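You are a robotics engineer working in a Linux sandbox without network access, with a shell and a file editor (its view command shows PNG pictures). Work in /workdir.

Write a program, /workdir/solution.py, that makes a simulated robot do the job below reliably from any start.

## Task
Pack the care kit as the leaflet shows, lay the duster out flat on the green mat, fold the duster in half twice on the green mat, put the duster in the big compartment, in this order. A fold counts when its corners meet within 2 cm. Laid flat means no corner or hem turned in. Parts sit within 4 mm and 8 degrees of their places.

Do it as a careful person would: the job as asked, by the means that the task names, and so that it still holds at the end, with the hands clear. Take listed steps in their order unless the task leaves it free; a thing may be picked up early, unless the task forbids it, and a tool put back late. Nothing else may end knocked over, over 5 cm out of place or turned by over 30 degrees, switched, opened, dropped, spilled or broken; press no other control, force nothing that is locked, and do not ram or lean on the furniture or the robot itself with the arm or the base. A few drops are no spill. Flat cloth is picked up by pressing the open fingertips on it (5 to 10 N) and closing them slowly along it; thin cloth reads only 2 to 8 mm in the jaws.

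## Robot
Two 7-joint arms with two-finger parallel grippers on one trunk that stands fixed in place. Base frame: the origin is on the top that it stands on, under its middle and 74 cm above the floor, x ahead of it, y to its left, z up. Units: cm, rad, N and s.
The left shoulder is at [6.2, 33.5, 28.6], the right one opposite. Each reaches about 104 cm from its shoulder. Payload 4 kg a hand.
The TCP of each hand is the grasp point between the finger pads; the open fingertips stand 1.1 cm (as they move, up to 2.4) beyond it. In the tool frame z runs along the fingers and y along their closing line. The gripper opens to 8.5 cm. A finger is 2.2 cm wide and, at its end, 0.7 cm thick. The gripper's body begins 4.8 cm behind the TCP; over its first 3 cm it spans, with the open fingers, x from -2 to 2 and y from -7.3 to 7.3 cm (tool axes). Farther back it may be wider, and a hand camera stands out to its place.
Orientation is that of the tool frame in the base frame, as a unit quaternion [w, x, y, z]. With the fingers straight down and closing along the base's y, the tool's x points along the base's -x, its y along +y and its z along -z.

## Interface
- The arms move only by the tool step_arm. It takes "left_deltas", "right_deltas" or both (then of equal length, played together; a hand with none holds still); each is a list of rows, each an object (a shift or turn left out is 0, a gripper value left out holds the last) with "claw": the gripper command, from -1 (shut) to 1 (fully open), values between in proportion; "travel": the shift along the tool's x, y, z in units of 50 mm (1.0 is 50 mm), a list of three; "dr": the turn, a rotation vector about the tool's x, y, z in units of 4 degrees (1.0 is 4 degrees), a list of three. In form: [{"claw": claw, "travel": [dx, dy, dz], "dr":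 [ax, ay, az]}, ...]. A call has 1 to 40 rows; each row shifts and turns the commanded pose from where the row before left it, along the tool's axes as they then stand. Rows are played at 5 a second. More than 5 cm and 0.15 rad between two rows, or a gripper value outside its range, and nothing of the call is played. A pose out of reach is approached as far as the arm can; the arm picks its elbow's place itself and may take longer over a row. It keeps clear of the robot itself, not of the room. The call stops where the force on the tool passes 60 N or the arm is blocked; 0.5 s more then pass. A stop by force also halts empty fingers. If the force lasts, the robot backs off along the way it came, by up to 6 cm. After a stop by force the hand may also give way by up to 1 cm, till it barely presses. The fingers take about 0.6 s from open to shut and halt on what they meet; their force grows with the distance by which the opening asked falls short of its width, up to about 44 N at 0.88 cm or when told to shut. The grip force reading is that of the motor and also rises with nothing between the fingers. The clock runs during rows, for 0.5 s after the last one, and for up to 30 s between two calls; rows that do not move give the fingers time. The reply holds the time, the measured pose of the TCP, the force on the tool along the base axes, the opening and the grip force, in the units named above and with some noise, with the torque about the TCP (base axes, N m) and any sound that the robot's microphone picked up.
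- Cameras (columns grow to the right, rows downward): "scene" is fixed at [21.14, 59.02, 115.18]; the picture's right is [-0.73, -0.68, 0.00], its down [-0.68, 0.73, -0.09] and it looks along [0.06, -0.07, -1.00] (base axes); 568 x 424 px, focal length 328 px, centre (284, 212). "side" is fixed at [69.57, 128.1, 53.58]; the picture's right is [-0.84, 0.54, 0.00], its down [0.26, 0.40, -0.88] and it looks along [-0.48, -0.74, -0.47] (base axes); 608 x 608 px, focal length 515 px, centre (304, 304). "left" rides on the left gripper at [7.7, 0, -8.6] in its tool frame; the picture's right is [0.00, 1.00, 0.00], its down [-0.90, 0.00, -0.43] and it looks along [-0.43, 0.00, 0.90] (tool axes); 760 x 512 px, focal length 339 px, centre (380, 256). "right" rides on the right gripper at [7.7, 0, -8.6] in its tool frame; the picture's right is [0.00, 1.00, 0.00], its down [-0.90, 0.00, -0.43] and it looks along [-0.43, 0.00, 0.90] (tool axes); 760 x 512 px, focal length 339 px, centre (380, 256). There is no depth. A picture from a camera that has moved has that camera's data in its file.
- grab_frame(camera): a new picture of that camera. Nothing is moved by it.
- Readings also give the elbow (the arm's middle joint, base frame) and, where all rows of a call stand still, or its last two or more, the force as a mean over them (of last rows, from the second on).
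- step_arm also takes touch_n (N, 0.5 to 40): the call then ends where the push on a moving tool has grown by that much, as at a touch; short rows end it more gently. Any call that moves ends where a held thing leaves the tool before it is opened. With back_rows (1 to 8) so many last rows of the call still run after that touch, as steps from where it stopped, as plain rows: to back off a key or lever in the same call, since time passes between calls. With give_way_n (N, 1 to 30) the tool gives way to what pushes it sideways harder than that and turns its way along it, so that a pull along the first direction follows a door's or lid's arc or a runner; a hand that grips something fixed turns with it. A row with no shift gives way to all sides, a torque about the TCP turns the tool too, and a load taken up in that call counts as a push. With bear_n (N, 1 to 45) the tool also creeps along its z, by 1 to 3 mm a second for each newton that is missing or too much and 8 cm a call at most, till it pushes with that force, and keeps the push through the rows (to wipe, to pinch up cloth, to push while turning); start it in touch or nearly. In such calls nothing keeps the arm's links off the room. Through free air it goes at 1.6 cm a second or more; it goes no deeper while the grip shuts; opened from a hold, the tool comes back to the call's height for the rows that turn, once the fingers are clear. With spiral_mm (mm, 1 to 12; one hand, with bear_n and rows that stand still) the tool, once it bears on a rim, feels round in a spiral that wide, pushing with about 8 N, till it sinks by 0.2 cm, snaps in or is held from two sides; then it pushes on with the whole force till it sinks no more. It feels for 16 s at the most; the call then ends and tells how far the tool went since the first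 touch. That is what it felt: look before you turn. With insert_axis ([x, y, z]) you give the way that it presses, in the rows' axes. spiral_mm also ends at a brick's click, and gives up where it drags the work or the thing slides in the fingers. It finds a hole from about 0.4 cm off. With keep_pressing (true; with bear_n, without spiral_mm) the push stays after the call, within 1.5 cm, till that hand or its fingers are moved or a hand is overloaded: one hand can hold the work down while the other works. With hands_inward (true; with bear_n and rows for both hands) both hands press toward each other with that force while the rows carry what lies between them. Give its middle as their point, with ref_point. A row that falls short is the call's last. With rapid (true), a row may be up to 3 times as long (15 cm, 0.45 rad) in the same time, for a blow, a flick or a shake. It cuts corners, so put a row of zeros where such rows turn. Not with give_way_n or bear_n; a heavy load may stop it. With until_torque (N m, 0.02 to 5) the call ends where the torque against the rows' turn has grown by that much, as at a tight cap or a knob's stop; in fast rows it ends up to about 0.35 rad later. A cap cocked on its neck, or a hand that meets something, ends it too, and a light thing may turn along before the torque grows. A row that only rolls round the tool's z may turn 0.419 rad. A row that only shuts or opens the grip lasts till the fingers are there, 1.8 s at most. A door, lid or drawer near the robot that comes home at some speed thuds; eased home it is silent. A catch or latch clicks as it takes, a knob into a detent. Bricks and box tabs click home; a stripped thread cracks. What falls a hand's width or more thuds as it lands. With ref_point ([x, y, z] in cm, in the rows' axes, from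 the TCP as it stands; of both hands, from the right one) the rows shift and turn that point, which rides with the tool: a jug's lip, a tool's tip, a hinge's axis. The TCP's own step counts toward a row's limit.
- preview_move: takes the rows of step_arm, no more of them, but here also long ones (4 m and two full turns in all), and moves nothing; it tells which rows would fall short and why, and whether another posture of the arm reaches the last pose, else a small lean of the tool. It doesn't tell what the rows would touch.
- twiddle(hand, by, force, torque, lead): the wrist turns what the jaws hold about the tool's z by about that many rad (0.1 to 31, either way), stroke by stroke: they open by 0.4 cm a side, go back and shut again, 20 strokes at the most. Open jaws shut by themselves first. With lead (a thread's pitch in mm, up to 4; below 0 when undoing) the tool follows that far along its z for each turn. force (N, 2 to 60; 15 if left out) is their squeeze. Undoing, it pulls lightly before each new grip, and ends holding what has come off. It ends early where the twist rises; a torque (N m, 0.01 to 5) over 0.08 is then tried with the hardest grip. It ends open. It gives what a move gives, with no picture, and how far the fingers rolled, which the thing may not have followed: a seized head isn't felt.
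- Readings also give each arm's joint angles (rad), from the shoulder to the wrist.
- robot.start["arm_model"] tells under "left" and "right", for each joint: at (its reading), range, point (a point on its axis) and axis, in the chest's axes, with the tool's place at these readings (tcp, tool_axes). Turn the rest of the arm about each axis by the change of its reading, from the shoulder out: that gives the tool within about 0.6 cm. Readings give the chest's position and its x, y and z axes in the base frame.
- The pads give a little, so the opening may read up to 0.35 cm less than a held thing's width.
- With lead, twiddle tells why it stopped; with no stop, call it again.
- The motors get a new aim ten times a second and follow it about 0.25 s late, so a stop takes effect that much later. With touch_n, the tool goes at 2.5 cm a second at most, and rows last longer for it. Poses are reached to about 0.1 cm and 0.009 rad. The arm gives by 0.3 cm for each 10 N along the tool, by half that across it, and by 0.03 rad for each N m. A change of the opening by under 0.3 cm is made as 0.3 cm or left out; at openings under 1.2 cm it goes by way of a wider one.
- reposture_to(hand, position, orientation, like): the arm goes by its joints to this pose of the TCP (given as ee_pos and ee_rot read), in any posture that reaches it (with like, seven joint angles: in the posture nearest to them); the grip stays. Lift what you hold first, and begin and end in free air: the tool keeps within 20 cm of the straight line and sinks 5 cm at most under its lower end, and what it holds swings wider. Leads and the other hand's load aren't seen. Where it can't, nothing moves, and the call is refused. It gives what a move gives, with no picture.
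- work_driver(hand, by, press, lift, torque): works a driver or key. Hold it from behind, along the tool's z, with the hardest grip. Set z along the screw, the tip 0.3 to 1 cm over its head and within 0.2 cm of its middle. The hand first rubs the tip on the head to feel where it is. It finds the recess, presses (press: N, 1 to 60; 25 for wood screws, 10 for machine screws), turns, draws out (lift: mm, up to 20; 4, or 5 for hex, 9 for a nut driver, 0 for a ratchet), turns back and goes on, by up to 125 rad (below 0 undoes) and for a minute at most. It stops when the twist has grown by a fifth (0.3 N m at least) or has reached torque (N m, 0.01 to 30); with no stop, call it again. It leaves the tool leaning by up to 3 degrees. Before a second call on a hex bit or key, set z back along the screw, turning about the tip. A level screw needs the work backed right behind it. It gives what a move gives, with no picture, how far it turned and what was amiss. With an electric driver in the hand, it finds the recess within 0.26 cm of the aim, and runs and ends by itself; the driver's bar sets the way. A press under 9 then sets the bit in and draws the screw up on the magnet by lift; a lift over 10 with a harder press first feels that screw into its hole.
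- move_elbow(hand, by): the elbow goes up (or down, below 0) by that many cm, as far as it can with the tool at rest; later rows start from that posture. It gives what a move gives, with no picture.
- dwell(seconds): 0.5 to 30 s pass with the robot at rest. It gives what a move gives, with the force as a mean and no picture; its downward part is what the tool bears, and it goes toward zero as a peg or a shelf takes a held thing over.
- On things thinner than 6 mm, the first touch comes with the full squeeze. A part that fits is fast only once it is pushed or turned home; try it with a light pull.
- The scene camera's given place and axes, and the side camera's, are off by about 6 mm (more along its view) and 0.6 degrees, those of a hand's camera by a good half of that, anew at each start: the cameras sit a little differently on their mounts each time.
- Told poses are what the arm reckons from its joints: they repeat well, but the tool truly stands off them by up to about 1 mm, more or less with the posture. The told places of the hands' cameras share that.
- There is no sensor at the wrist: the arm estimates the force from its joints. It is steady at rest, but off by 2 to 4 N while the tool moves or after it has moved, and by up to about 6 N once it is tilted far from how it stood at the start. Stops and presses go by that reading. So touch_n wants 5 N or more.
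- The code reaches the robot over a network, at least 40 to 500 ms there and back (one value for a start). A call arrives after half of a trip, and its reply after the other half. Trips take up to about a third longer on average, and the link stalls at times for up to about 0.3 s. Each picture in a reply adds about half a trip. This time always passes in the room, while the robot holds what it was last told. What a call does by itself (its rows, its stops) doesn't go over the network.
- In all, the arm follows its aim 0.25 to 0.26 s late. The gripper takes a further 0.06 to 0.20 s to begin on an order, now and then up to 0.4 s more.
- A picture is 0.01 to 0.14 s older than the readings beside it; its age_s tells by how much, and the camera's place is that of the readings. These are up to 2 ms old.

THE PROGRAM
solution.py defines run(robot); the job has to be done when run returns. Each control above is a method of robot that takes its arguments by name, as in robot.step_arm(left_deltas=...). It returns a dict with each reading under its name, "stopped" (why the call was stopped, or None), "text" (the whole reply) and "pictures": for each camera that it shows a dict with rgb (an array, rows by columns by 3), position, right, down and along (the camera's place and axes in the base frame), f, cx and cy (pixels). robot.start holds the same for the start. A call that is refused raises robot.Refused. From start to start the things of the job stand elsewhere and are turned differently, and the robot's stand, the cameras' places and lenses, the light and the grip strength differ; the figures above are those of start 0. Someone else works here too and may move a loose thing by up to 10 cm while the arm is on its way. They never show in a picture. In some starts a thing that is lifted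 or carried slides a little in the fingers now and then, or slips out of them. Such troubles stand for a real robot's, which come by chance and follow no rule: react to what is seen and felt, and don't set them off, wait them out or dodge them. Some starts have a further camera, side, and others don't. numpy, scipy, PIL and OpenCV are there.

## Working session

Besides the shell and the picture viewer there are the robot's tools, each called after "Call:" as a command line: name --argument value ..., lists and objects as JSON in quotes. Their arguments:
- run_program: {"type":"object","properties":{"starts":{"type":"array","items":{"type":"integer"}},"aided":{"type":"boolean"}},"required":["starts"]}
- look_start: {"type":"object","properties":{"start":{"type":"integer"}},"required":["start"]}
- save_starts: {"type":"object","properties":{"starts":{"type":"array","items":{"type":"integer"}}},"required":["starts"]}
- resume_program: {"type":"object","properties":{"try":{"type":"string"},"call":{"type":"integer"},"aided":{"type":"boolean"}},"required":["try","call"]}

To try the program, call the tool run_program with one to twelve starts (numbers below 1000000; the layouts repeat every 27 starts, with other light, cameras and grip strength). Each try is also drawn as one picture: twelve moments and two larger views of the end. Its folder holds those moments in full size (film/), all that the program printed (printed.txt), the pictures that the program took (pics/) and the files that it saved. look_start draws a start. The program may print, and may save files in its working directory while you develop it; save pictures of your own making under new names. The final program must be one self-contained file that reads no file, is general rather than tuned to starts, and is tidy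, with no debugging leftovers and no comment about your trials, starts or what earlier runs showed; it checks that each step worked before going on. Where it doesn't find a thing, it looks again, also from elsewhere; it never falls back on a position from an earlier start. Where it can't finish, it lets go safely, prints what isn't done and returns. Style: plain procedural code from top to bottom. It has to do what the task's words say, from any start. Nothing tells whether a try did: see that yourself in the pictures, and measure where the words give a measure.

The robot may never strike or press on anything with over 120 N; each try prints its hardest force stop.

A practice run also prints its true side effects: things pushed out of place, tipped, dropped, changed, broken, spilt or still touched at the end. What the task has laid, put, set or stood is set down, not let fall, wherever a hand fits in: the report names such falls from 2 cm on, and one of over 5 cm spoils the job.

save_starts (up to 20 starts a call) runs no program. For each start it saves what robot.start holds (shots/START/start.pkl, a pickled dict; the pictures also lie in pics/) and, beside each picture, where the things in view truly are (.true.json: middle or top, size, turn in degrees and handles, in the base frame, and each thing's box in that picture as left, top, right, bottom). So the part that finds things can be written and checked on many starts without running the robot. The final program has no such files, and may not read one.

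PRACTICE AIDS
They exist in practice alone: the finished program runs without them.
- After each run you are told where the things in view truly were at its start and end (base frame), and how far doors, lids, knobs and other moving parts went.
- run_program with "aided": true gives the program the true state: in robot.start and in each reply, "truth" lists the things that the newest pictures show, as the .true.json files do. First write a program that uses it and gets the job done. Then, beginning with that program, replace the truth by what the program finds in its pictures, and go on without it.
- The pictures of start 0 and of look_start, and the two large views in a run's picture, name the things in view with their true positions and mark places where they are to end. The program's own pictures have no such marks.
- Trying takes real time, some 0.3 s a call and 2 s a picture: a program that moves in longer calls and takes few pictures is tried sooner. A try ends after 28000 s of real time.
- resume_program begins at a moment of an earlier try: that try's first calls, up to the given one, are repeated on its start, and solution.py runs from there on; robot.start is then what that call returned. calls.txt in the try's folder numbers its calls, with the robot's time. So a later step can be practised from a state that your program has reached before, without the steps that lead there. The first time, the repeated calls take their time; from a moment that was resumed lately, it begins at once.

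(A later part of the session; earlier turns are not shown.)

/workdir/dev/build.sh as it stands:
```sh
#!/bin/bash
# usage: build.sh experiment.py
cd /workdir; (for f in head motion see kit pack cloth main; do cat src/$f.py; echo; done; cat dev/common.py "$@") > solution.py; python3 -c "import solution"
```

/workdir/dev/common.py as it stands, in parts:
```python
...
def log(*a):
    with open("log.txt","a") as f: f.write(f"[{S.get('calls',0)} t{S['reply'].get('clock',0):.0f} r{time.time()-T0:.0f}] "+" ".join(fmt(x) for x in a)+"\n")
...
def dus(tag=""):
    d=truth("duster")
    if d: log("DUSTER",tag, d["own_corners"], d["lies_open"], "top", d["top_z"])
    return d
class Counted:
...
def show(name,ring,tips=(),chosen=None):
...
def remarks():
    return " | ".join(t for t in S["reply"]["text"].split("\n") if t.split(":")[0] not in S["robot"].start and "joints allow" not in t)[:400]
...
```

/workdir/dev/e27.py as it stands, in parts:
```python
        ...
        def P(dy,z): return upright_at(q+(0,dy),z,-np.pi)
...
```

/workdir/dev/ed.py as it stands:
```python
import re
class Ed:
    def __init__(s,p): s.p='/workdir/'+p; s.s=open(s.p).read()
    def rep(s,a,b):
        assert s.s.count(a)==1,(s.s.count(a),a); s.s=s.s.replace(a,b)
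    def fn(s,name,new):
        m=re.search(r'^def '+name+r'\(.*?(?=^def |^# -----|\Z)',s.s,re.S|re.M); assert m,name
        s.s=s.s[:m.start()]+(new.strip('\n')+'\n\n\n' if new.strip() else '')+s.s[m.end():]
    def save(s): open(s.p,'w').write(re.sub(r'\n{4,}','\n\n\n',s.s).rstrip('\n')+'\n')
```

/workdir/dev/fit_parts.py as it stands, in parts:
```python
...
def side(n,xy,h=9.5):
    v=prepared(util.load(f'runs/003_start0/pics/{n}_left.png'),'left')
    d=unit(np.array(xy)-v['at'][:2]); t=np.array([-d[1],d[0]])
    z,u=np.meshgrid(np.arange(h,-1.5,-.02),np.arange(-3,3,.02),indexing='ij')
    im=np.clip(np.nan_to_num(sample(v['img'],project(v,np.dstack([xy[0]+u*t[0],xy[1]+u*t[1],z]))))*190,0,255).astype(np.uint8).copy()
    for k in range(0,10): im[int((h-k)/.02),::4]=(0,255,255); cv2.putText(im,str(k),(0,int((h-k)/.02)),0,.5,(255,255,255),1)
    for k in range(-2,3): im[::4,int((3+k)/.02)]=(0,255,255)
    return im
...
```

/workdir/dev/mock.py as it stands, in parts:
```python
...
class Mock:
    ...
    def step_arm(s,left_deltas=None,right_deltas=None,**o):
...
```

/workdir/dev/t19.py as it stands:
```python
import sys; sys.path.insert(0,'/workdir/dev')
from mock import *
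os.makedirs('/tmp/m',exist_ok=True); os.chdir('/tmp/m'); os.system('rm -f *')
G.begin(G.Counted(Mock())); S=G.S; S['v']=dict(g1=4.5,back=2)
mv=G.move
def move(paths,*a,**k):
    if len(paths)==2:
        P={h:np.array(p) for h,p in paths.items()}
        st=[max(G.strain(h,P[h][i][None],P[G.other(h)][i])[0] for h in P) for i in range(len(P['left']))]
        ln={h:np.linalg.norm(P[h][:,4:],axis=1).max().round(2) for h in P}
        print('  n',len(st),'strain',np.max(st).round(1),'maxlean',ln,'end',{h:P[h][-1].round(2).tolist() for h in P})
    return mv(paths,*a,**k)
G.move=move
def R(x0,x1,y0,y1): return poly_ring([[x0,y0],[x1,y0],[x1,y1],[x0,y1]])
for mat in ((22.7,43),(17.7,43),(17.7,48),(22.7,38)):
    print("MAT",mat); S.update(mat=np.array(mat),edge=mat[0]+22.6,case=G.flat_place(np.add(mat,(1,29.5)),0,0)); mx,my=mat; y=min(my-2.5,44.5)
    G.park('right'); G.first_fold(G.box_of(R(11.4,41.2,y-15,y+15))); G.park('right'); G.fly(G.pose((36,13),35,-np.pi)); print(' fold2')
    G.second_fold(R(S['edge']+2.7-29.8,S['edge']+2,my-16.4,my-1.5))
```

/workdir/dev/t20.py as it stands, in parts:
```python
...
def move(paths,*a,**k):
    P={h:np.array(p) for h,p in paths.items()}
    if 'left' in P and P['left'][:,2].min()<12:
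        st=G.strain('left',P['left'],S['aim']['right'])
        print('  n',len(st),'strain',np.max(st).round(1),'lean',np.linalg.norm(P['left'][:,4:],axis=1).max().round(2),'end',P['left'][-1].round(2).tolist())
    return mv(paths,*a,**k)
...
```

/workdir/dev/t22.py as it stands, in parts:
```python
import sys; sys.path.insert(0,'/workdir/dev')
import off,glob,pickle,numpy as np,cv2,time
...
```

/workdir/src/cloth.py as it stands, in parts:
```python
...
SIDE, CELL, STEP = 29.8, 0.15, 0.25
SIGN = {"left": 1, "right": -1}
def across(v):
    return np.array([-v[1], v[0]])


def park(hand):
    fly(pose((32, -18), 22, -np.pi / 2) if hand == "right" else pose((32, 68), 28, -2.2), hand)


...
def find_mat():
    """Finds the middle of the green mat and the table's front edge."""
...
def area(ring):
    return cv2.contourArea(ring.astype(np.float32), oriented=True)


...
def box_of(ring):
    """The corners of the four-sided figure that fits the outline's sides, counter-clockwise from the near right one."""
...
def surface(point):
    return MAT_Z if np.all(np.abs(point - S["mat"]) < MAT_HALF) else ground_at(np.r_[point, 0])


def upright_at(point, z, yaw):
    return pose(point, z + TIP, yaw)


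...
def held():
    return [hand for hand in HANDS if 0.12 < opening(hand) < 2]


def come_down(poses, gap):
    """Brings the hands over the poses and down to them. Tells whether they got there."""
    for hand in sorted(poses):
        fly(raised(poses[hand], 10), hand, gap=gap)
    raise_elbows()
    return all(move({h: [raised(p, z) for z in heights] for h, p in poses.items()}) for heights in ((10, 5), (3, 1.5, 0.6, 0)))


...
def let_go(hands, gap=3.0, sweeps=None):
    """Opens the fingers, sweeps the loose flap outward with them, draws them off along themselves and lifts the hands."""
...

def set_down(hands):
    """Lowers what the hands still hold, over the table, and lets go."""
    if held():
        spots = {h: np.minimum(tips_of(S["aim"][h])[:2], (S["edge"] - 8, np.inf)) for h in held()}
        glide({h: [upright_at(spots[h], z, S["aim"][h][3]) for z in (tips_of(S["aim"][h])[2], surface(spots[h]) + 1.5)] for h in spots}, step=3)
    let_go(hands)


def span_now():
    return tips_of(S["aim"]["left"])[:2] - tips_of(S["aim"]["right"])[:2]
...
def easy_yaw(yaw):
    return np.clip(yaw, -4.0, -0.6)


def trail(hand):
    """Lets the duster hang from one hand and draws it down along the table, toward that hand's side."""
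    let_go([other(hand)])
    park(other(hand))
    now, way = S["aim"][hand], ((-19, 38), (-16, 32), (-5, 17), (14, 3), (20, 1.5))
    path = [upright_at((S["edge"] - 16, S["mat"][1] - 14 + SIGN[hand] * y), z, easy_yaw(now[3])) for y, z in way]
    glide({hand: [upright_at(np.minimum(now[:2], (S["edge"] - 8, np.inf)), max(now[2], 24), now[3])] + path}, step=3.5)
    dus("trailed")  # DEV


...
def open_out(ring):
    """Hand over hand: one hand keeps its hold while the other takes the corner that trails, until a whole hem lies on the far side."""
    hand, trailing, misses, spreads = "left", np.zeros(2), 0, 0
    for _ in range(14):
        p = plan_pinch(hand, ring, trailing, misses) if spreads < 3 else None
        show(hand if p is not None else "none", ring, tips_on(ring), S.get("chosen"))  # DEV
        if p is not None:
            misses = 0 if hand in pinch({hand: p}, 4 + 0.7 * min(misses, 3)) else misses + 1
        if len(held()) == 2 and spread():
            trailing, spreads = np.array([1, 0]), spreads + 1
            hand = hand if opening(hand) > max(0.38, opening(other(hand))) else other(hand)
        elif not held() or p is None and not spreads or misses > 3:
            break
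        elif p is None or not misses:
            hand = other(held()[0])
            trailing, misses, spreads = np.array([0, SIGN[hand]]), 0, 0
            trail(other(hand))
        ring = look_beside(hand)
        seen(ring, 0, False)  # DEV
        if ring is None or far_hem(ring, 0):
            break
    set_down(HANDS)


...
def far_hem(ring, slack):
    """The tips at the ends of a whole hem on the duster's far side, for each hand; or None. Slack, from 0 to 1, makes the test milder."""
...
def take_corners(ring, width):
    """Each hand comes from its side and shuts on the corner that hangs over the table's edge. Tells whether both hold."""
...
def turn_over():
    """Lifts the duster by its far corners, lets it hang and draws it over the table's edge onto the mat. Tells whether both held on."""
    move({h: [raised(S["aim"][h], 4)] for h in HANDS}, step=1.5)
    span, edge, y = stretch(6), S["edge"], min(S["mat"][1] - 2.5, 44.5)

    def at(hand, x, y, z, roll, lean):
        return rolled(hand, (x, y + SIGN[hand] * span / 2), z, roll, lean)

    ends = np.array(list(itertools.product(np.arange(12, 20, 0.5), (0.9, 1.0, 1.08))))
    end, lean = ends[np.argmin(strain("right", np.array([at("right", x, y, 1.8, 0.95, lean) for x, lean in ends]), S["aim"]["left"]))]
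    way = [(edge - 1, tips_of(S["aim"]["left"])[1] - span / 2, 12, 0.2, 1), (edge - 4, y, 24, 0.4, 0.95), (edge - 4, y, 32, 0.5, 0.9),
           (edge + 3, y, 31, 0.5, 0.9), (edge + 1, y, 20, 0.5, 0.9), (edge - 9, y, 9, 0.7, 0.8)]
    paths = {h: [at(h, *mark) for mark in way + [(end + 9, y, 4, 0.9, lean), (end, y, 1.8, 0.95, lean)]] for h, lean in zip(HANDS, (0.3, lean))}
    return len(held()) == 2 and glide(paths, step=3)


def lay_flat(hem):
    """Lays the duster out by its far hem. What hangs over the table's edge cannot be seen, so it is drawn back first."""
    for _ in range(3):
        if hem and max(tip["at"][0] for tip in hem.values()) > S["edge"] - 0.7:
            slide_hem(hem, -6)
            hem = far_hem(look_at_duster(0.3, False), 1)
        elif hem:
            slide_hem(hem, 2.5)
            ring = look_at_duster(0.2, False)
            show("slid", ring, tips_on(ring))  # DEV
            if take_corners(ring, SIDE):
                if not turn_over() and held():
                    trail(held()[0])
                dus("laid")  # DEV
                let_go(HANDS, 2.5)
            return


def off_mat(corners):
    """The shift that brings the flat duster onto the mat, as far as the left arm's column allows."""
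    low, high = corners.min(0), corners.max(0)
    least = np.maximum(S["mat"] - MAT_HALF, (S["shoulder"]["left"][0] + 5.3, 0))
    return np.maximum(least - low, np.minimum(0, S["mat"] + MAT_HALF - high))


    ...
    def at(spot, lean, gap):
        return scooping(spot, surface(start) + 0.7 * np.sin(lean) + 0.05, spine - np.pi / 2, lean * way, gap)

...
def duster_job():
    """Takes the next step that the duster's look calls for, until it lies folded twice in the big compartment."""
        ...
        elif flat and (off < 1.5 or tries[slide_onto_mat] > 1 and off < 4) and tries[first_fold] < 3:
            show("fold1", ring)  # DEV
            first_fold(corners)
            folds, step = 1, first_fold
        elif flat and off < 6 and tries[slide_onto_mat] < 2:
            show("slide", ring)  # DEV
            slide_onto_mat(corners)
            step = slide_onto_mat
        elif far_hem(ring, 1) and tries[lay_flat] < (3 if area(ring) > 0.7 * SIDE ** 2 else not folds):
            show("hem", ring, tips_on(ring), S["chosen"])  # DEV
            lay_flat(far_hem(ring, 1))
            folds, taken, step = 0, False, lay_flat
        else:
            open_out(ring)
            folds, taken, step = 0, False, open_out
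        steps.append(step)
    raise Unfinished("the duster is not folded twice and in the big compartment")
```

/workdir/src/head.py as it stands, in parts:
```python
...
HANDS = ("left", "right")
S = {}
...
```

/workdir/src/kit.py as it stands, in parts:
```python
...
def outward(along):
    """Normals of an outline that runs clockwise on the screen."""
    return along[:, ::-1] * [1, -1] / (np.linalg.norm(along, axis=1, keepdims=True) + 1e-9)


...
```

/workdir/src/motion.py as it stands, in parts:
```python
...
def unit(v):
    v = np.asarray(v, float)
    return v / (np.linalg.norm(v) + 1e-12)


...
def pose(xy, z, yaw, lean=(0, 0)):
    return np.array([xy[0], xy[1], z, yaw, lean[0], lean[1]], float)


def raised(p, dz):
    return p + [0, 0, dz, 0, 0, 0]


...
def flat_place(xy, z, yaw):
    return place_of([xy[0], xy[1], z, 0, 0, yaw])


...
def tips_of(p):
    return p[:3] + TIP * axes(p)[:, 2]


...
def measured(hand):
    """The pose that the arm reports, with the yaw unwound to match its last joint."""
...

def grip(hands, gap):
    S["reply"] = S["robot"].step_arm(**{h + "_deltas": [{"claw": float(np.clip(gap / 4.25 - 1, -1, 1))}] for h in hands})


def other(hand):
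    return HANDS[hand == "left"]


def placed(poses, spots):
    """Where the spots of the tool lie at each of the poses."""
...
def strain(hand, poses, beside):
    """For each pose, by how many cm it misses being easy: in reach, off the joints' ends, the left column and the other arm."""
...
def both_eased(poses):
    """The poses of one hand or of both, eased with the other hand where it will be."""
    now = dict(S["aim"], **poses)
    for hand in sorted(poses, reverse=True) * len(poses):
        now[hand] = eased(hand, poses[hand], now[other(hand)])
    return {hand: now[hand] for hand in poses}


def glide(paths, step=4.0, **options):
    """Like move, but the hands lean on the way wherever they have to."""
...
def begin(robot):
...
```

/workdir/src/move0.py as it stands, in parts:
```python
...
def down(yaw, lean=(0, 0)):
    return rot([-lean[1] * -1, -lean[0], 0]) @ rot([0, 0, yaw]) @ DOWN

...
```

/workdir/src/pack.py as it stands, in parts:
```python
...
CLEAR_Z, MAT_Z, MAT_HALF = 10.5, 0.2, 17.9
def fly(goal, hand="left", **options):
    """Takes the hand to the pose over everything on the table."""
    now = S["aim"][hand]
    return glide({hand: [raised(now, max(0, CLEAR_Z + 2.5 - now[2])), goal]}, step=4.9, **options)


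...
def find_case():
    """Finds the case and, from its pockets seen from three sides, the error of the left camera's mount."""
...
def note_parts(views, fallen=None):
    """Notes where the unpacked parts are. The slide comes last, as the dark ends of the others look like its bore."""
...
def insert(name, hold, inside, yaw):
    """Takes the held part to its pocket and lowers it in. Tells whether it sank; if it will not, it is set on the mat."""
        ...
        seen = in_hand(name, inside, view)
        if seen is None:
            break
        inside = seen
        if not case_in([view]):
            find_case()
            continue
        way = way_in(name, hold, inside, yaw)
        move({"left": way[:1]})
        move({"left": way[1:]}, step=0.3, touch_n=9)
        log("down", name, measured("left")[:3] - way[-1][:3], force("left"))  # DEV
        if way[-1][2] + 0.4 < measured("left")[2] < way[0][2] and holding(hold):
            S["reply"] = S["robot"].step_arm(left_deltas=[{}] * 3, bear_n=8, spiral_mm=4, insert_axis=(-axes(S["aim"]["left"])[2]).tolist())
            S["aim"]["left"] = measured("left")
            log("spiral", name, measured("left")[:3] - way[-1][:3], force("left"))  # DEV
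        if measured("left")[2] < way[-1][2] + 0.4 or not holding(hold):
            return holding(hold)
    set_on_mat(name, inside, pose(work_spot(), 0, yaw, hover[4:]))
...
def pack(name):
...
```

```bash
cd /workdir && cat > /tmp/p.py <<'EOF'
import sys; sys.path.insert(0,'/workdir/dev')
from ed import Ed
e=Ed('src/pack.py')
e.rep('''        move({"left": way[:1]})
        move({"left": way[1:]}, step=0.3, touch_n=9)''','''        free = max(1, len(way) - 2)
        move({"left": way[:free]}, step=0.5)
        move({"left": way[free:]}, step=0.3, touch_n=7)''')
e.save()
EOF
python3 /tmp/p.py; awk -F'[][ ]' '$2>=325 && $2<=436' runs/063_start88/log.txt | grep -v "^\[[0-9]* t[0-9]* r[0-9]*\] move" | cut -c1-230 | head -60; cat runs/063_start88/printed.txt
```

```text
[325 t673 r1620] ROUND 15 slid
[325 t673 r1620] rim 14.91 45.82
[328 t686 r1631] elbow right [[0.11 1.00 -0.50 1.59 -1.01 0.74 0.70] 683.40 [0.40 0.93 -0.00 1.61 -1.36 1.05 0.86]] [0.40 0.93 -0.01 1.60 -1.35 1.05 0.85] [-0.24 0.65 0.00] 
[330 t692 r1642] HOLD corners {left: [0.22 [2.19 16.40]], right: [0.00 [6.08 9.82]]}
[337 t706 r1660] SEEN 0 0 open 0.58 top 1.90 dist [28.28 31.63 5.58 16.35 27.40 27.91] z [0.60 0.90 -0.80 -9.40] mid [18.37 -7.84] [[41.30 15.20 0.60] [30.90 41.50 0.90] [46.50 46.40 -0.80] [45.80 18.50 -9.40]]
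[337 t706 r1660] shape? [29.80 29.80] 0.52 1.00 [-18.72 0.50 -8.94 -1.11] [0.33 0.05 0.10 1.07]
[337 t706 r1660] ROUND 16 left
[341 t717 r1675] pinched {left: [0.00 7.00 0.34]}
[342 t718 r1677] HOLD lifted {left: [0.00 [8.52 8.98]], right: [2.99 [39.43 48.17]]}
[349 t730 r1689] SEEN 0 0 open 0.55 top 1.80 dist [28.27 31.22 5.24 14.34 27.79 28.30] z [0.60 0.90 -3.20 -9.50] mid [18.79 -7.78] [[41.30 15.40 0.60] [32.60 42.30 0.90] [46.40 46.20 -3.20] [45.90 17.90 -9.50]]
[349 t730 r1689] shape? [29.80 29.80] 0.49 0.99 [-18.59 0.23 -11.09 -0.92] [0.58 0.14 0.32 0.99]
[349 t730 r1689] ROUND 17 hem
[354 t743 r1712] DUSTER slid [[44.50 15.90 0.60] [34.70 42.20 0.90] [45.90 46.00 -4.70] [47.10 18.80 -12.30]] 0.46 top 1.80
[360 t754 r1728] ROUND 18 slid
[360 t754 r1728] rim 14.57 45.00
[364 t771 r1751] HOLD corners {left: [0.00 [6.65 11.85]], right: [0.25 [3.04 10.61]]}
[371 t785 r1771] SEEN 0 0 open 0.44 top 1.80 dist [28.31 30.70 2.79 10.68 26.25 28.10] z [0.60 0.80 -6.20 -13.00] mid [20.06 -8.04] [[44.80 15.20 0.60] [35.40 41.90 0.80] [45.30 45.90 -6.20] [45.80 17.80 -13.00]]
[371 t785 r1771] shape? [29.80 29.80] 0.38 0.99 [-22.25 0.20 -13.73 -0.50] [0.50 0.11 0.53 1.12]
[371 t785 r1771] ROUND 19 left
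[375 t801 r1796] pinched {left: [0.00 8.50 0.18]}
[376 t802 r1799] HOLD lifted {left: [0.00 [4.29 11.67]], right: [3.02 [40.34 50.13]]}
[383 t813 r1812] SEEN 0 0 open 0.42 top 1.90 dist [27.99 30.40 2.50 9.40 25.96 28.01] z [0.60 1.20 -6.90 -13.30] mid [20.32 -7.99] [[45.10 15.40 0.60] [36.40 42.00 1.20] [45.00 45.80 -6.90] [45.80 17.80 -13.30]]
[383 t813 r1812] shape? [29.80 29.80] 0.36 0.99 [-22.55 0.06 -14.87 -0.99] [0.54 0.03 0.35 1.12]
[383 t813 r1812] ROUND 20 left
[387 t829 r1842] pinched {left: [0.00 6.70 0.19]}
[388 t830 r1845] HOLD lifted {left: [0.00 [3.62 12.84]], right: [3.02 [40.25 49.75]]}
[395 t842 r1857] SEEN 0 0 open 0.39 top 1.90 dist [28.09 29.80 1.93 7.50 26.57 28.02] z [0.60 1.00 -8.60 -13.50] mid [20.57 -8.26] [[45.10 15.30 0.60] [37.70 42.40 1.00] [44.70 45.10 -8.60] [45.80 17.10 -13.50]]
[395 t842 r1857] shape? [29.80 29.80] 0.34 0.98 [-22.45 -0.43 -16.24 -0.61] [0.65 0.27 0.44 1.24]
[395 t842 r1857] ROUND 21 left
[399 t855 r1875] pinched {left: [0.00 5.90 0.27]}
[400 t856 r1880] HOLD lifted {left: [0.00 [3.23 14.04]], right: [3.02 [40.31 49.64]]}
[407 t866 r1892] SEEN 0 0 open 0.38 top 2.00 dist [28.22 29.70 1.70 6.04 26.92 28.20] z [0.60 0.50 -9.50 -13.50] mid [21.27 -8.21] [[45.10 15.30 0.60] [39.70 43.00 0.50] [45.40 45.00 -9.50] [45.90 16.80 -13.50]]
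[407 t866 r1892] shape? [29.80 29.80] 0.32 0.98 [-22.35 -0.61 -17.26 -0.55] [0.67 0.12 0.24 1.66]
[407 t866 r1892] ROUND 22 left
[411 t883 r1923] pinched {left: [0.79 7.00 0.38]}
[412 t884 r1927] HOLD lifted {left: [0.14 [1.51 15.61]], right: [3.02 [40.44 49.46]]}
[416 t896 r1957] DUSTER trailed [[31.20 18.80 1.00] [29.20 45.70 1.00] [25.30 28.90 0.30] [29.90 7.30 0.10]] 0.51 top 3.30
[420 t903 r1973] SEEN 0 0 open 0.51 top 3.30 dist [26.97 11.61 11.67 17.34 38.51 22.08] z [1.00 1.10 0.30 0.10] mid [6.14 -13.01] [[31.20 18.90 1.00] [29.20 45.80 1.10] [25.30 28.90 0.30] [29.90 7.30 0.10]]
[420 t903 r1973] ROUND 23 right
[424 t913 r1996] pinched {right: [0.25 6.90 0.22]}
[425 t914 r1999] HOLD lifted {left: [0.14 [1.62 15.98]], right: [0.25 [4.85 5.16]]}
[427 t920 r2016] SHORT {left: [[36.78 44.38 34.32 -1.49 -0.16 -0.06] [36.81 43.83 34.18 -1.50 -0.16 -0.08] [-0.34 0.17 0.03 1.58 -0.02 1.57 -1.28]], right: [[36.41 6.23 34.35 -3.88 0.00 0.00] [36.24 7.03 34.37 -3.87 0.00 0.01] [1.
[427 t920 r2016] stretched 30.78 36.59 {left: [[0.30 -5.50 1.00] 0.14], right: [[-0.90 5.50 -0.10] 0.25]} stopped in row 10 (right hand): the force on the tool changed by as much as was asked; the commanded pose now lies on the ro
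[427 t920 r2016] DUSTER hanging [[32.00 27.10 15.50] [36.30 45.10 31.30] [39.00 22.00 18.30] [38.20 4.20 28.30]] 0.26 top 33.00
[432 t932 r2053] SEEN 0 0 open 0.46 top 3.20 dist [21.13 6.53 27.32 26.17 34.71 23.12] z [0.70 0.40 0.10 1.00] mid [0.14 -20.73] [[30.70 21.90 0.70] [13.10 33.60 0.40] [32.00 15.50 0.10] [15.80 -1.00 1.00]]
[432 t932 r2053] ROUND 24 left
[434 t939 r2070] elbow left [[-0.10 0.32 -0.77 2.33 0.27 0.65 -1.26] 936.30 [0.54 0.23 0.00 2.35 -0.10 0.63 -0.85]] [0.53 0.23 -0.01 2.35 -0.10 0.63 -0.84] [-0.36 -0.52 0.02] stops so far: 1, the hardest at 60 N
Stopped, as dev limit. Not done: laying out, folding and putting away the duster; the last check of the kit.
```

```bash
cd /workdir && grep -n -o "^\[[0-9]* t[0-9]*\|stops so far[^|]*" runs/063_start88/log.txt | grep -B1 "stops so" | head; awk -F'[][ ]' '$2>=427 && $2<=436' runs/063_start88/log.txt | cut -c1-700; sed -n 427,436p runs/063_start88/calls.txt
```

```text
540:[434 t939
540:stops so far: 1, the hardest at 60 N
--
549:[440 t953
549:stops so far: 1, the hardest at 60 N 
--
566:[452 t981
566:stops so far: 1, the hardest at 60 N 
--
585:[469 t1020
[427 t920 r2016] move {left: [[36.78 44.38 34.32 -1.49 -0.16 -0.06] [0.03 -0.55 -0.14 -0.00 0.00 -0.01] [0.30 -5.50 1.00] 0.14 [-0.34 0.17 0.03 1.58 -0.02 1.57 -1.28] [12.40 35.80 70.11]], right: [[36.41 6.23 34.35 -3.88 0.00 0.00] [-0.17 0.80 0.02 0.01 0.00 0.01] [-0.90 5.50 -0.10] 0.25 [1.15 0.46 0.40 1.17 -0.18 1.53 -1.51] [14.31 -15.99 66.21]]} stopped in row 10 (right hand): the force on the tool changed by as much as was asked; the commanded pose now lies on the row's line, as far along as the tool got
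[427 t920 r2016] SHORT {left: [[36.78 44.38 34.32 -1.49 -0.16 -0.06] [36.81 43.83 34.18 -1.50 -0.16 -0.08] [-0.34 0.17 0.03 1.58 -0.02 1.57 -1.28]], right: [[36.41 6.23 34.35 -3.88 0.00 0.00] [36.24 7.03 34.37 -3.87 0.00 0.01] [1.15 0.46 0.40 1.17 -0.18 1.53 -1.51]]} stopped in row 10 (right hand): the force on the tool changed by as much as was asked; the commanded pose now lies on the row's line, as far along as the tool got stopped in row 10 (right hand): the force on the tool changed by as much as was asked; the commanded pose now lies on the row's line, as far along as the tool got
[427 t920 r2016] stretched 30.78 36.59 {left: [[0.30 -5.50 1.00] 0.14], right: [[-0.90 5.50 -0.10] 0.25]} stopped in row 10 (right hand): the force on the tool changed by as much as was asked; the commanded pose now lies on the row's line, as far along as the tool got
[427 t920 r2016] DUSTER hanging [[32.00 27.10 15.50] [36.30 45.10 31.30] [39.00 22.00 18.30] [38.20 4.20 28.30]] 0.26 top 33.00
[428 t927 r2035] move {left: [[16.16 39.87 4.08 -1.94 -0.19 -0.49] [-0.17 0.42 -0.01 0.00 -0.00 0.01] [0.70 -3.10 -0.80] 0.14 [-1.13 0.66 -0.25 2.45 0.01 0.55 -0.31] [16.41 56.49 61.90]], right: [[15.91 3.65 3.85 -3.88 0.00 0.00] [0.00 -0.33 0.17 -0.00 -0.00 -0.01] [-1.70 3.20 0.90] 0.25 [1.52 0.62 0.30 2.09 -0.37 0.50 -1.69] [7.82 -8.62 62.82]]} None
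[430 t929 r2043] move {left: [[16.89 41.73 13.55 -1.94 -0.19 -0.49] [-0.16 0.30 0.00 0.01 -0.00 0.01] [1.00 -0.50 -0.90] 0.58 [-1.18 0.35 -0.28 2.32 -0.05 0.98 -0.27] [10.89 46.61 68.11]]} None
[431 t932 r2051] move {left: [[33.34 48.50 34.96 -1.57 -0.15 -0.11] [0.04 0.09 0.01 0.00 -0.01 0.01] [-0.20 -0.70 -0.80] 8.53 [-0.81 0.16 -0.33 1.57 0.03 1.60 -1.10] [10.11 38.11 70.21]]} None
[432 t932 r2053] SEEN 0 0 open 0.46 top 3.20 dist [21.13 6.53 27.32 26.17 34.71 23.12] z [0.70 0.40 0.10 1.00] mid [0.14 -20.73] [[30.70 21.90 0.70] [13.10 33.60 0.40] [32.00 15.50 0.10] [15.80 -1.00 1.00]]
[432 t932 r2053] ROUND 24 left
[433 t936 r2064] move {left: [[26.36 18.65 12.50 -2.75 -0.07 -0.03] [-0.16 0.33 -0.24 0.00 -0.01 0.01] [1.20 -0.80 1.30] 4.03 [-0.10 0.32 -0.77 2.33 0.27 0.65 -1.26] [18.80 35.10 68.60]]} None
[434 t939 r2070] elbow left [[-0.10 0.32 -0.77 2.33 0.27 0.65 -1.26] 936.30 [0.54 0.23 0.00 2.35 -0.10 0.63 -0.85]] [0.53 0.23 -0.01 2.35 -0.10 0.63 -0.84] [-0.36 -0.52 0.02] stops so far: 1, the hardest at 60 N
[435 t941 r2075] move {left: [[26.36 18.65 7.50 -2.75 -0.07 -0.03] [0.07 -0.09 0.03 0.00 0.00 0.00] [1.40 -0.90 1.00] 4.03 [0.52 0.37 -0.02 2.41 -0.12 0.41 -0.82] [19.39 25.91 67.78]]} None
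[436 t943 r2079] move {left: [[26.36 18.65 2.50 -2.75 -0.07 -0.03] [0.10 -0.05 0.15 0.00 0.00 0.00] [0.60 -0.10 6.40] 4.03 [0.50 0.55 -0.05 2.45 -0.15 0.19 -0.79] [25.40 23.09 64.60]]} None
427 920.4 s step_arm
428 926.7 s step_arm
429 927.6 s step_arm
430 929.3 s step_arm
431 931.9 s step_arm
432 932.1 s grab_frame
433 936.3 s step_arm
434 939.1 s reposture_to
435 941.1 s step_arm
436 942.6 s step_arm
```

```bash
cd /workdir && cat > /tmp/p.py <<'EOF'
import sys; sys.path.insert(0,'/workdir/dev')
from ed import Ed
e=Ed('src/motion.py')
e.fn('grip','''
def grip(hands, gap):
    for _ in range(2):
        S["reply"] = S["robot"].step_arm(**{h + "_deltas": [{"claw": float(np.clip(gap / 4.25 - 1, -1, 1))}] for h in hands})
        if not S["reply"]["stopped"]:
            return
        log("GRIP STOP", S["reply"]["stopped"], remarks())  # DEV
        S["aim"].update({h: measured(h) for h in hands})
''')
e.save()
e=Ed('src/cloth.py')
e.rep('pose((32, 68), 28, -2.2)','pose((28, 72), 28, -2.2)')
e.fn('set_down','''
def set_down(hands):
    """Lowers what the hands still hold, over the free table, and lets go."""
    if held():
        spots = {h: tips_of(S["aim"][h])[:2] for h in held()}
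        spots = {h: np.clip(spot, (14, -np.inf), (S["edge"] - 8, np.inf)) for h, spot in spots.items()}
        glide({h: [upright_at(spots[h], z, S["aim"][h][3]) for z in (tips_of(S["aim"][h])[2], surface(spots[h]) + 1.5)] for h in spots}, step=3)
    let_go(hands)
''')
e.fn('trail','''
def trail(hand):
    """Lets the duster hang from one hand and draws it down along the table, toward that hand's side. Tells whether that went well."""
    let_go([other(hand)])
    park(other(hand))
    now, way = S["aim"][hand], ((-19, 38), (-16, 32), (-5, 17), (14, 3), (20, 1.5))
    path = [upright_at((29, min(S["mat"][1] - 14, 29) + SIGN[hand] * y), z, easy_yaw(now[3])) for y, z in way]
    return glide({hand: [upright_at(np.minimum(now[:2], (S["edge"] - 8, np.inf)), max(now[2], 24), now[3])] + path}, step=3.5)
''')
e.rep('''            trail(other(hand))
        ring''','''            if not trail(other(hand)):
                break
            dus("trailed")  # DEV
        ring''')
e.rep('min(S["mat"][1] - 2.5, 44.5)','min(S["mat"][1] - 2.5, 43.5)')
e.rep('''    end, lean = ends[np.argmin(strain("right", np.array([at("right", x, y, 1.8, 0.95, lean) for x, lean in ends]), S["aim"]["left"]))]''',
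'''    hard = strain("right", np.array([at("right", x, y, 1.8, 0.95, lean) for x, lean in ends]), S["aim"]["left"])
    end, lean = ends[np.argmin(hard + 0.3 * ends[:, 0] + 0.1 * ends[:, 1])]
    log("turn over", span, end, lean, hard.min())  # DEV''')
e.rep('''                if not turn_over() and held():
                    trail(held()[0])
                dus("laid")  # DEV
                let_go(HANDS, 2.5)
''','''                if turn_over():
                    dus("laid")  # DEV
                    let_go(HANDS, 2.5)
                else:
                    if held():
                        trail(held()[0])
                    set_down(HANDS)
''')
e.rep('''def off_mat(corners):''','''def short_spots(ring):
    """The points of the outline at which the duster measures less than its width, each with its way outward."""
    corners = box_of(ring)
    along, spots = unit(corners[1] + corners[2] - corners[0] - corners[3]), []
    for way, station in itertools.product((along, across(along)), (-13.2, -6.5, 0, 6.5, 13.2)):
        chord = ring[np.abs((ring - corners.mean(0)) @ across(way) - station) < 0.3]
        if len(chord) and np.ptp(chord @ way) < SIDE - 1.2:
            ends = [(np.max(ring @ out) - np.max(chord @ out), chord[np.argmax(chord @ out)], out) for out in (way, -way)]
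            spots += [(point, out) for short, point, out in ends if short > max(ends[0][0], ends[1][0]) - 0.4]
    return [(point, out) for point, out in spots if point[0] < S["edge"] - 1.5]


def smooth(ring):
    """Strokes outward over the hem where it has rolled in, and presses it down."""
    spots = short_spots(ring)
    for hand in HANDS:
        own = [(point, out) for point, out in spots if (point[1] > 37) == (hand == "left")]
        if own:
            park(other(hand))
        for point, out in own:
            path = [both_eased({hand: upright_at(point + x * out, MAT_Z + z, -np.pi / 2)})[hand] for x, z in ((-5, 0.8), (-1.5, 0.8), (0.3, 0.6), (0.3, 0.3))]
            if come_down({hand: path[0]}, 0) and move({hand: path[1:]}, step=0.8):
                move({hand: path[-1:] * 3}, bear_n=7)
            glide({hand: [raised(S["aim"][hand], 10)]})
            dus("smoothed %s %s" % (point.round(), out.round()))  # DEV


def off_mat(corners):''')
e.rep('''        elif far_hem(ring, 1) and tries''','''        elif not flat and area(ring) > 0.85 * SIDE ** 2 and steps[-1:] != [smooth] and short_spots(ring):
            show("smooth", ring)  # DEV
            smooth(ring)
            folds, step = 0, smooth
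        elif far_hem(ring, 1) and tries''')
e.save()
EOF
python3 /tmp/p.py; cat > dev/e16.py <<'EOF'
def run(robot):
    begin(Counted(robot)); S.update(parts={},packed=[],limit=LIMIT); log("VARIANT",{})
    try:
        park("right"); note_parts(find_case()); find_mat(); duster_job(); log("DONE")
    except Unfinished as e: print(e); log("FAIL",e)
LIMIT=750
EOF
dev/build.sh dev/e16.py; cat > dev/t23.py <<'EOF'
exec(open('/workdir/dev/t19.py').read().split("for mat in")[0])
mv1=G.move
def move1(paths,*a,**k):
    if len(paths)==1:
        h=list(paths)[0]; P=np.array(paths[h]); st=G.strain(h,P,S['aim'][G.other(h)]).max()
        if st>0.5: print('  single',h,'strain',round(st,1),P[-1].round(2))
    return mv1(paths,*a,**k)
G.move=move1
for mat in ((22.7,43),(17.7,43),(17.7,48),(22.7,38)):
    print("MAT",mat); S.update(mat=np.array(mat),edge=mat[0]+22.6,case=G.flat_place(np.add(mat,(1,29.5)),0,0)); mx,my=mat; y=min(my-2.5,43.5)
    for h in G.HANDS: print('trail',h,G.trail(h))
    G.park('right'); G.fly(G.pose((36,13),35,-np.pi))
    r=R(11.4,39.2,y-14,y+14); print(len(G.short_spots(r))); G.smooth(r)
    G.park('right'); G.fly(G.pose((36,13),35,-np.pi))
    r=R(18,S['edge']+2,20,50); print(G.take_corners(r,29.8)); print(G.turn_over())
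os.system('grep "turn over" log.txt')
EOF
python3 dev/t23.py 2>&1 | cut -c1-200
```

```text
[140 t242 r1] turn over 27.68 12.00 0.90 0.00
[251 t445 r2] turn over 27.68 12.00 0.90 0.00
[362 t649 r3] turn over 27.68 12.00 0.90 0.00
[504 t900 r4] turn over 27.68 12.00 0.90 0.00
MAT (22.7, 43)
trail left True
trail right True
20
  single right strain 1.5 [ 3.417e+01  3.362e+01  8.350e+00 -1.570e+00  1.000e-02  3.000e-02]
  single right strain 1.3 [17.13 34.18  8.23 -1.57 -0.32 -0.04]
  single right strain 0.6 [12.85 33.93  2.06 -1.57 -0.84  0.08]
  single right strain 0.6 [12.85 33.93  2.06 -1.57 -0.84  0.08]
  single right strain 1.4 [ 3.840e+01  3.142e+01  8.350e+00 -1.570e+00  0.000e+00  3.000e-02]
  n 2 strain 0.0 maxlean {'left': np.float64(1.05), 'right': np.float64(1.05)} end {'left': [46.71, 47.06, -0.78, -0.25, -0.26, -1.02], 'right': [46.71, 22.94, -0.78, -2.89, -0.26, 1.02]}
  n 12 strain 0.0 maxlean {'left': np.float64(1.05), 'right': np.float64(1.05)} end {'left': [47.51, 50.19, 1.38, -0.25, -0.26, -1.02], 'right': [47.51, 19.81, 1.38, -2.89, -0.26, 1.02]}
True
  n 1 strain 0.0 maxlean {'left': np.float64(1.05), 'right': np.float64(1.05)} end {'left': [47.51, 50.19, 5.38, -0.25, -0.26, -1.02], 'right': [47.51, 19.81, 5.38, -2.89, -0.26, 1.02]}
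  n 1 strain 0.0 maxlean {'left': np.float64(1.05), 'right': np.float64(1.05)} end {'left': [47.51, 53.19, 5.38, -0.25, -0.26, -1.02], 'right': [47.51, 16.81, 5.38, -2.89, -0.26, 1.02]}
  n 34 strain 0.0 maxlean {'left': np.float64(1.03), 'right': np.float64(1.03)} end {'left': [12.0, 55.03, 4.05, -2.98, 0.0, -0.3], 'right': [12.0, 24.82, 3.26, -0.16, 0.0, 0.9]}
True
MAT (17.7, 43)
trail left True
trail right True
15
  single right strain 1.3 [17.13 34.18  8.23 -1.57 -0.32 -0.04]
  single right strain 0.6 [12.85 33.93  2.06 -1.57 -0.84  0.08]
  single right strain 0.6 [12.85 33.93  2.06 -1.57 -0.84  0.08]
  single right strain 1.4 [ 3.840e+01  3.142e+01  8.350e+00 -1.570e+00  0.000e+00  3.000e-02]
  n 2 strain 0.0 maxlean {'left': np.float64(1.05), 'right': np.float64(1.05)} end {'left': [41.71, 47.06, -0.78, -0.25, -0.26, -1.02], 'right': [41.71, 22.94, -0.78, -2.89, -0.26, 1.02]}
  n 12 strain 0.0 maxlean {'left': np.float64(1.05), 'right': np.float64(1.05)} end {'left': [42.51, 50.19, 1.38, -0.25, -0.26, -1.02], 'right': [42.51, 19.81, 1.38, -2.89, -0.26, 1.02]}
True
  n 1 strain 0.0 maxlean {'left': np.float64(1.05), 'right': np.float64(1.05)} end {'left': [42.51, 50.19, 5.38, -0.25, -0.26, -1.02], 'right': [42.51, 19.81, 5.38, -2.89, -0.26, 1.02]}
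  n 1 strain 0.0 maxlean {'left': np.float64(1.05), 'right': np.float64(1.05)} end {'left': [42.51, 53.19, 5.38, -0.25, -0.26, -1.02], 'right': [42.51, 16.81, 5.38, -2.89, -0.26, 1.02]}
  n 34 strain 0.0 maxlean {'left': np.float64(1.03), 'right': np.float64(1.03)} end {'left': [12.0, 55.03, 4.05, -2.98, 0.0, -0.3], 'right': [12.0, 24.82, 3.26, -0.16, 0.0, 0.9]}
True
MAT (17.7, 48)
trail left True
trail right True
15
  single right strain 1.5 [38.28 34.27  8.34 -1.57  0.05  0.1 ]
  single right strain 1.4 [ 3.165e+01  3.442e+01  8.350e+00 -1.570e+00  0.000e+00  3.000e-02]
  n 2 strain 0.0 maxlean {'left': np.float64(1.05), 'right': np.float64(1.05)} end {'left': [41.71, 47.06, -0.78, -0.25, -0.26, -1.02], 'right': [41.71, 22.94, -0.78, -2.89, -0.26, 1.02]}
  n 12 strain 0.0 maxlean {'left': np.float64(1.05), 'right': np.float64(1.05)} end {'left': [42.51, 50.19, 1.38, -0.25, -0.26, -1.02], 'right': [42.51, 19.81, 1.38, -2.89, -0.26, 1.02]}
True
  n 1 strain 0.0 maxlean {'left': np.float64(1.05), 'right': np.float64(1.05)} end {'left': [42.51, 50.19, 5.38, -0.25, -0.26, -1.02], 'right': [42.51, 19.81, 5.38, -2.89, -0.26, 1.02]}
  n 1 strain 0.0 maxlean {'left': np.float64(1.05), 'right': np.float64(1.05)} end {'left': [42.51, 53.19, 5.38, -0.25, -0.26, -1.02], 'right': [42.51, 16.81, 5.38, -2.89, -0.26, 1.02]}
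  n 34 strain 0.0 maxlean {'left': np.float64(1.03), 'right': np.float64(1.03)} end {'left': [12.0, 58.03, 4.05, -2.98, 0.0, -0.3], 'right': [12.0, 27.82, 3.26, -0.16, 0.0, 0.9]}
True
MAT (22.7, 38)
  single left strain 0.9 [ 2.902e+01  4.403e+01  3.850e+00 -2.980e+00 -1.000e-02 -1.000e-02]
trail left True
trail right True
20
  single right strain 1.4 [34.11 35.04  8.34 -1.57  0.04  0.07]
  single right strain 1.0 [ 1.709e+01  3.557e+01  8.250e+00 -1.570e+00 -3.000e-01  1.000e-02]
  n 2 strain 0.0 maxlean {'left': np.float64(1.05), 'right': np.float64(1.05)} end {'left': [46.71, 47.06, -0.78, -0.25, -0.26, -1.02], 'right': [46.71, 22.94, -0.78, -2.89, -0.26, 1.02]}
  n 12 strain 0.0 maxlean {'left': np.float64(1.05), 'right': np.float64(1.05)} end {'left': [47.51, 50.19, 1.38, -0.25, -0.26, -1.02], 'right': [47.51, 19.81, 1.38, -2.89, -0.26, 1.02]}
True
  n 1 strain 0.0 maxlean {'left': np.float64(1.05), 'right': np.float64(1.05)} end {'left': [47.51, 50.19, 5.38, -0.25, -0.26, -1.02], 'right': [47.51, 19.81, 5.38, -2.89, -0.26, 1.02]}
  n 1 strain 0.0 maxlean {'left': np.float64(1.05), 'right': np.float64(1.05)} end {'left': [47.51, 53.19, 5.38, -0.25, -0.26, -1.02], 'right': [47.51, 16.81, 5.38, -2.89, -0.26, 1.02]}
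  n 34 strain 0.0 maxlean {'left': np.float64(1.03), 'right': np.float64(1.03)} end {'left': [12.0, 50.03, 4.05, -2.98, 0.0, -0.3], 'right': [12.0, 19.82, 3.26, -0.16, 0.0, 0.9]}
True
```

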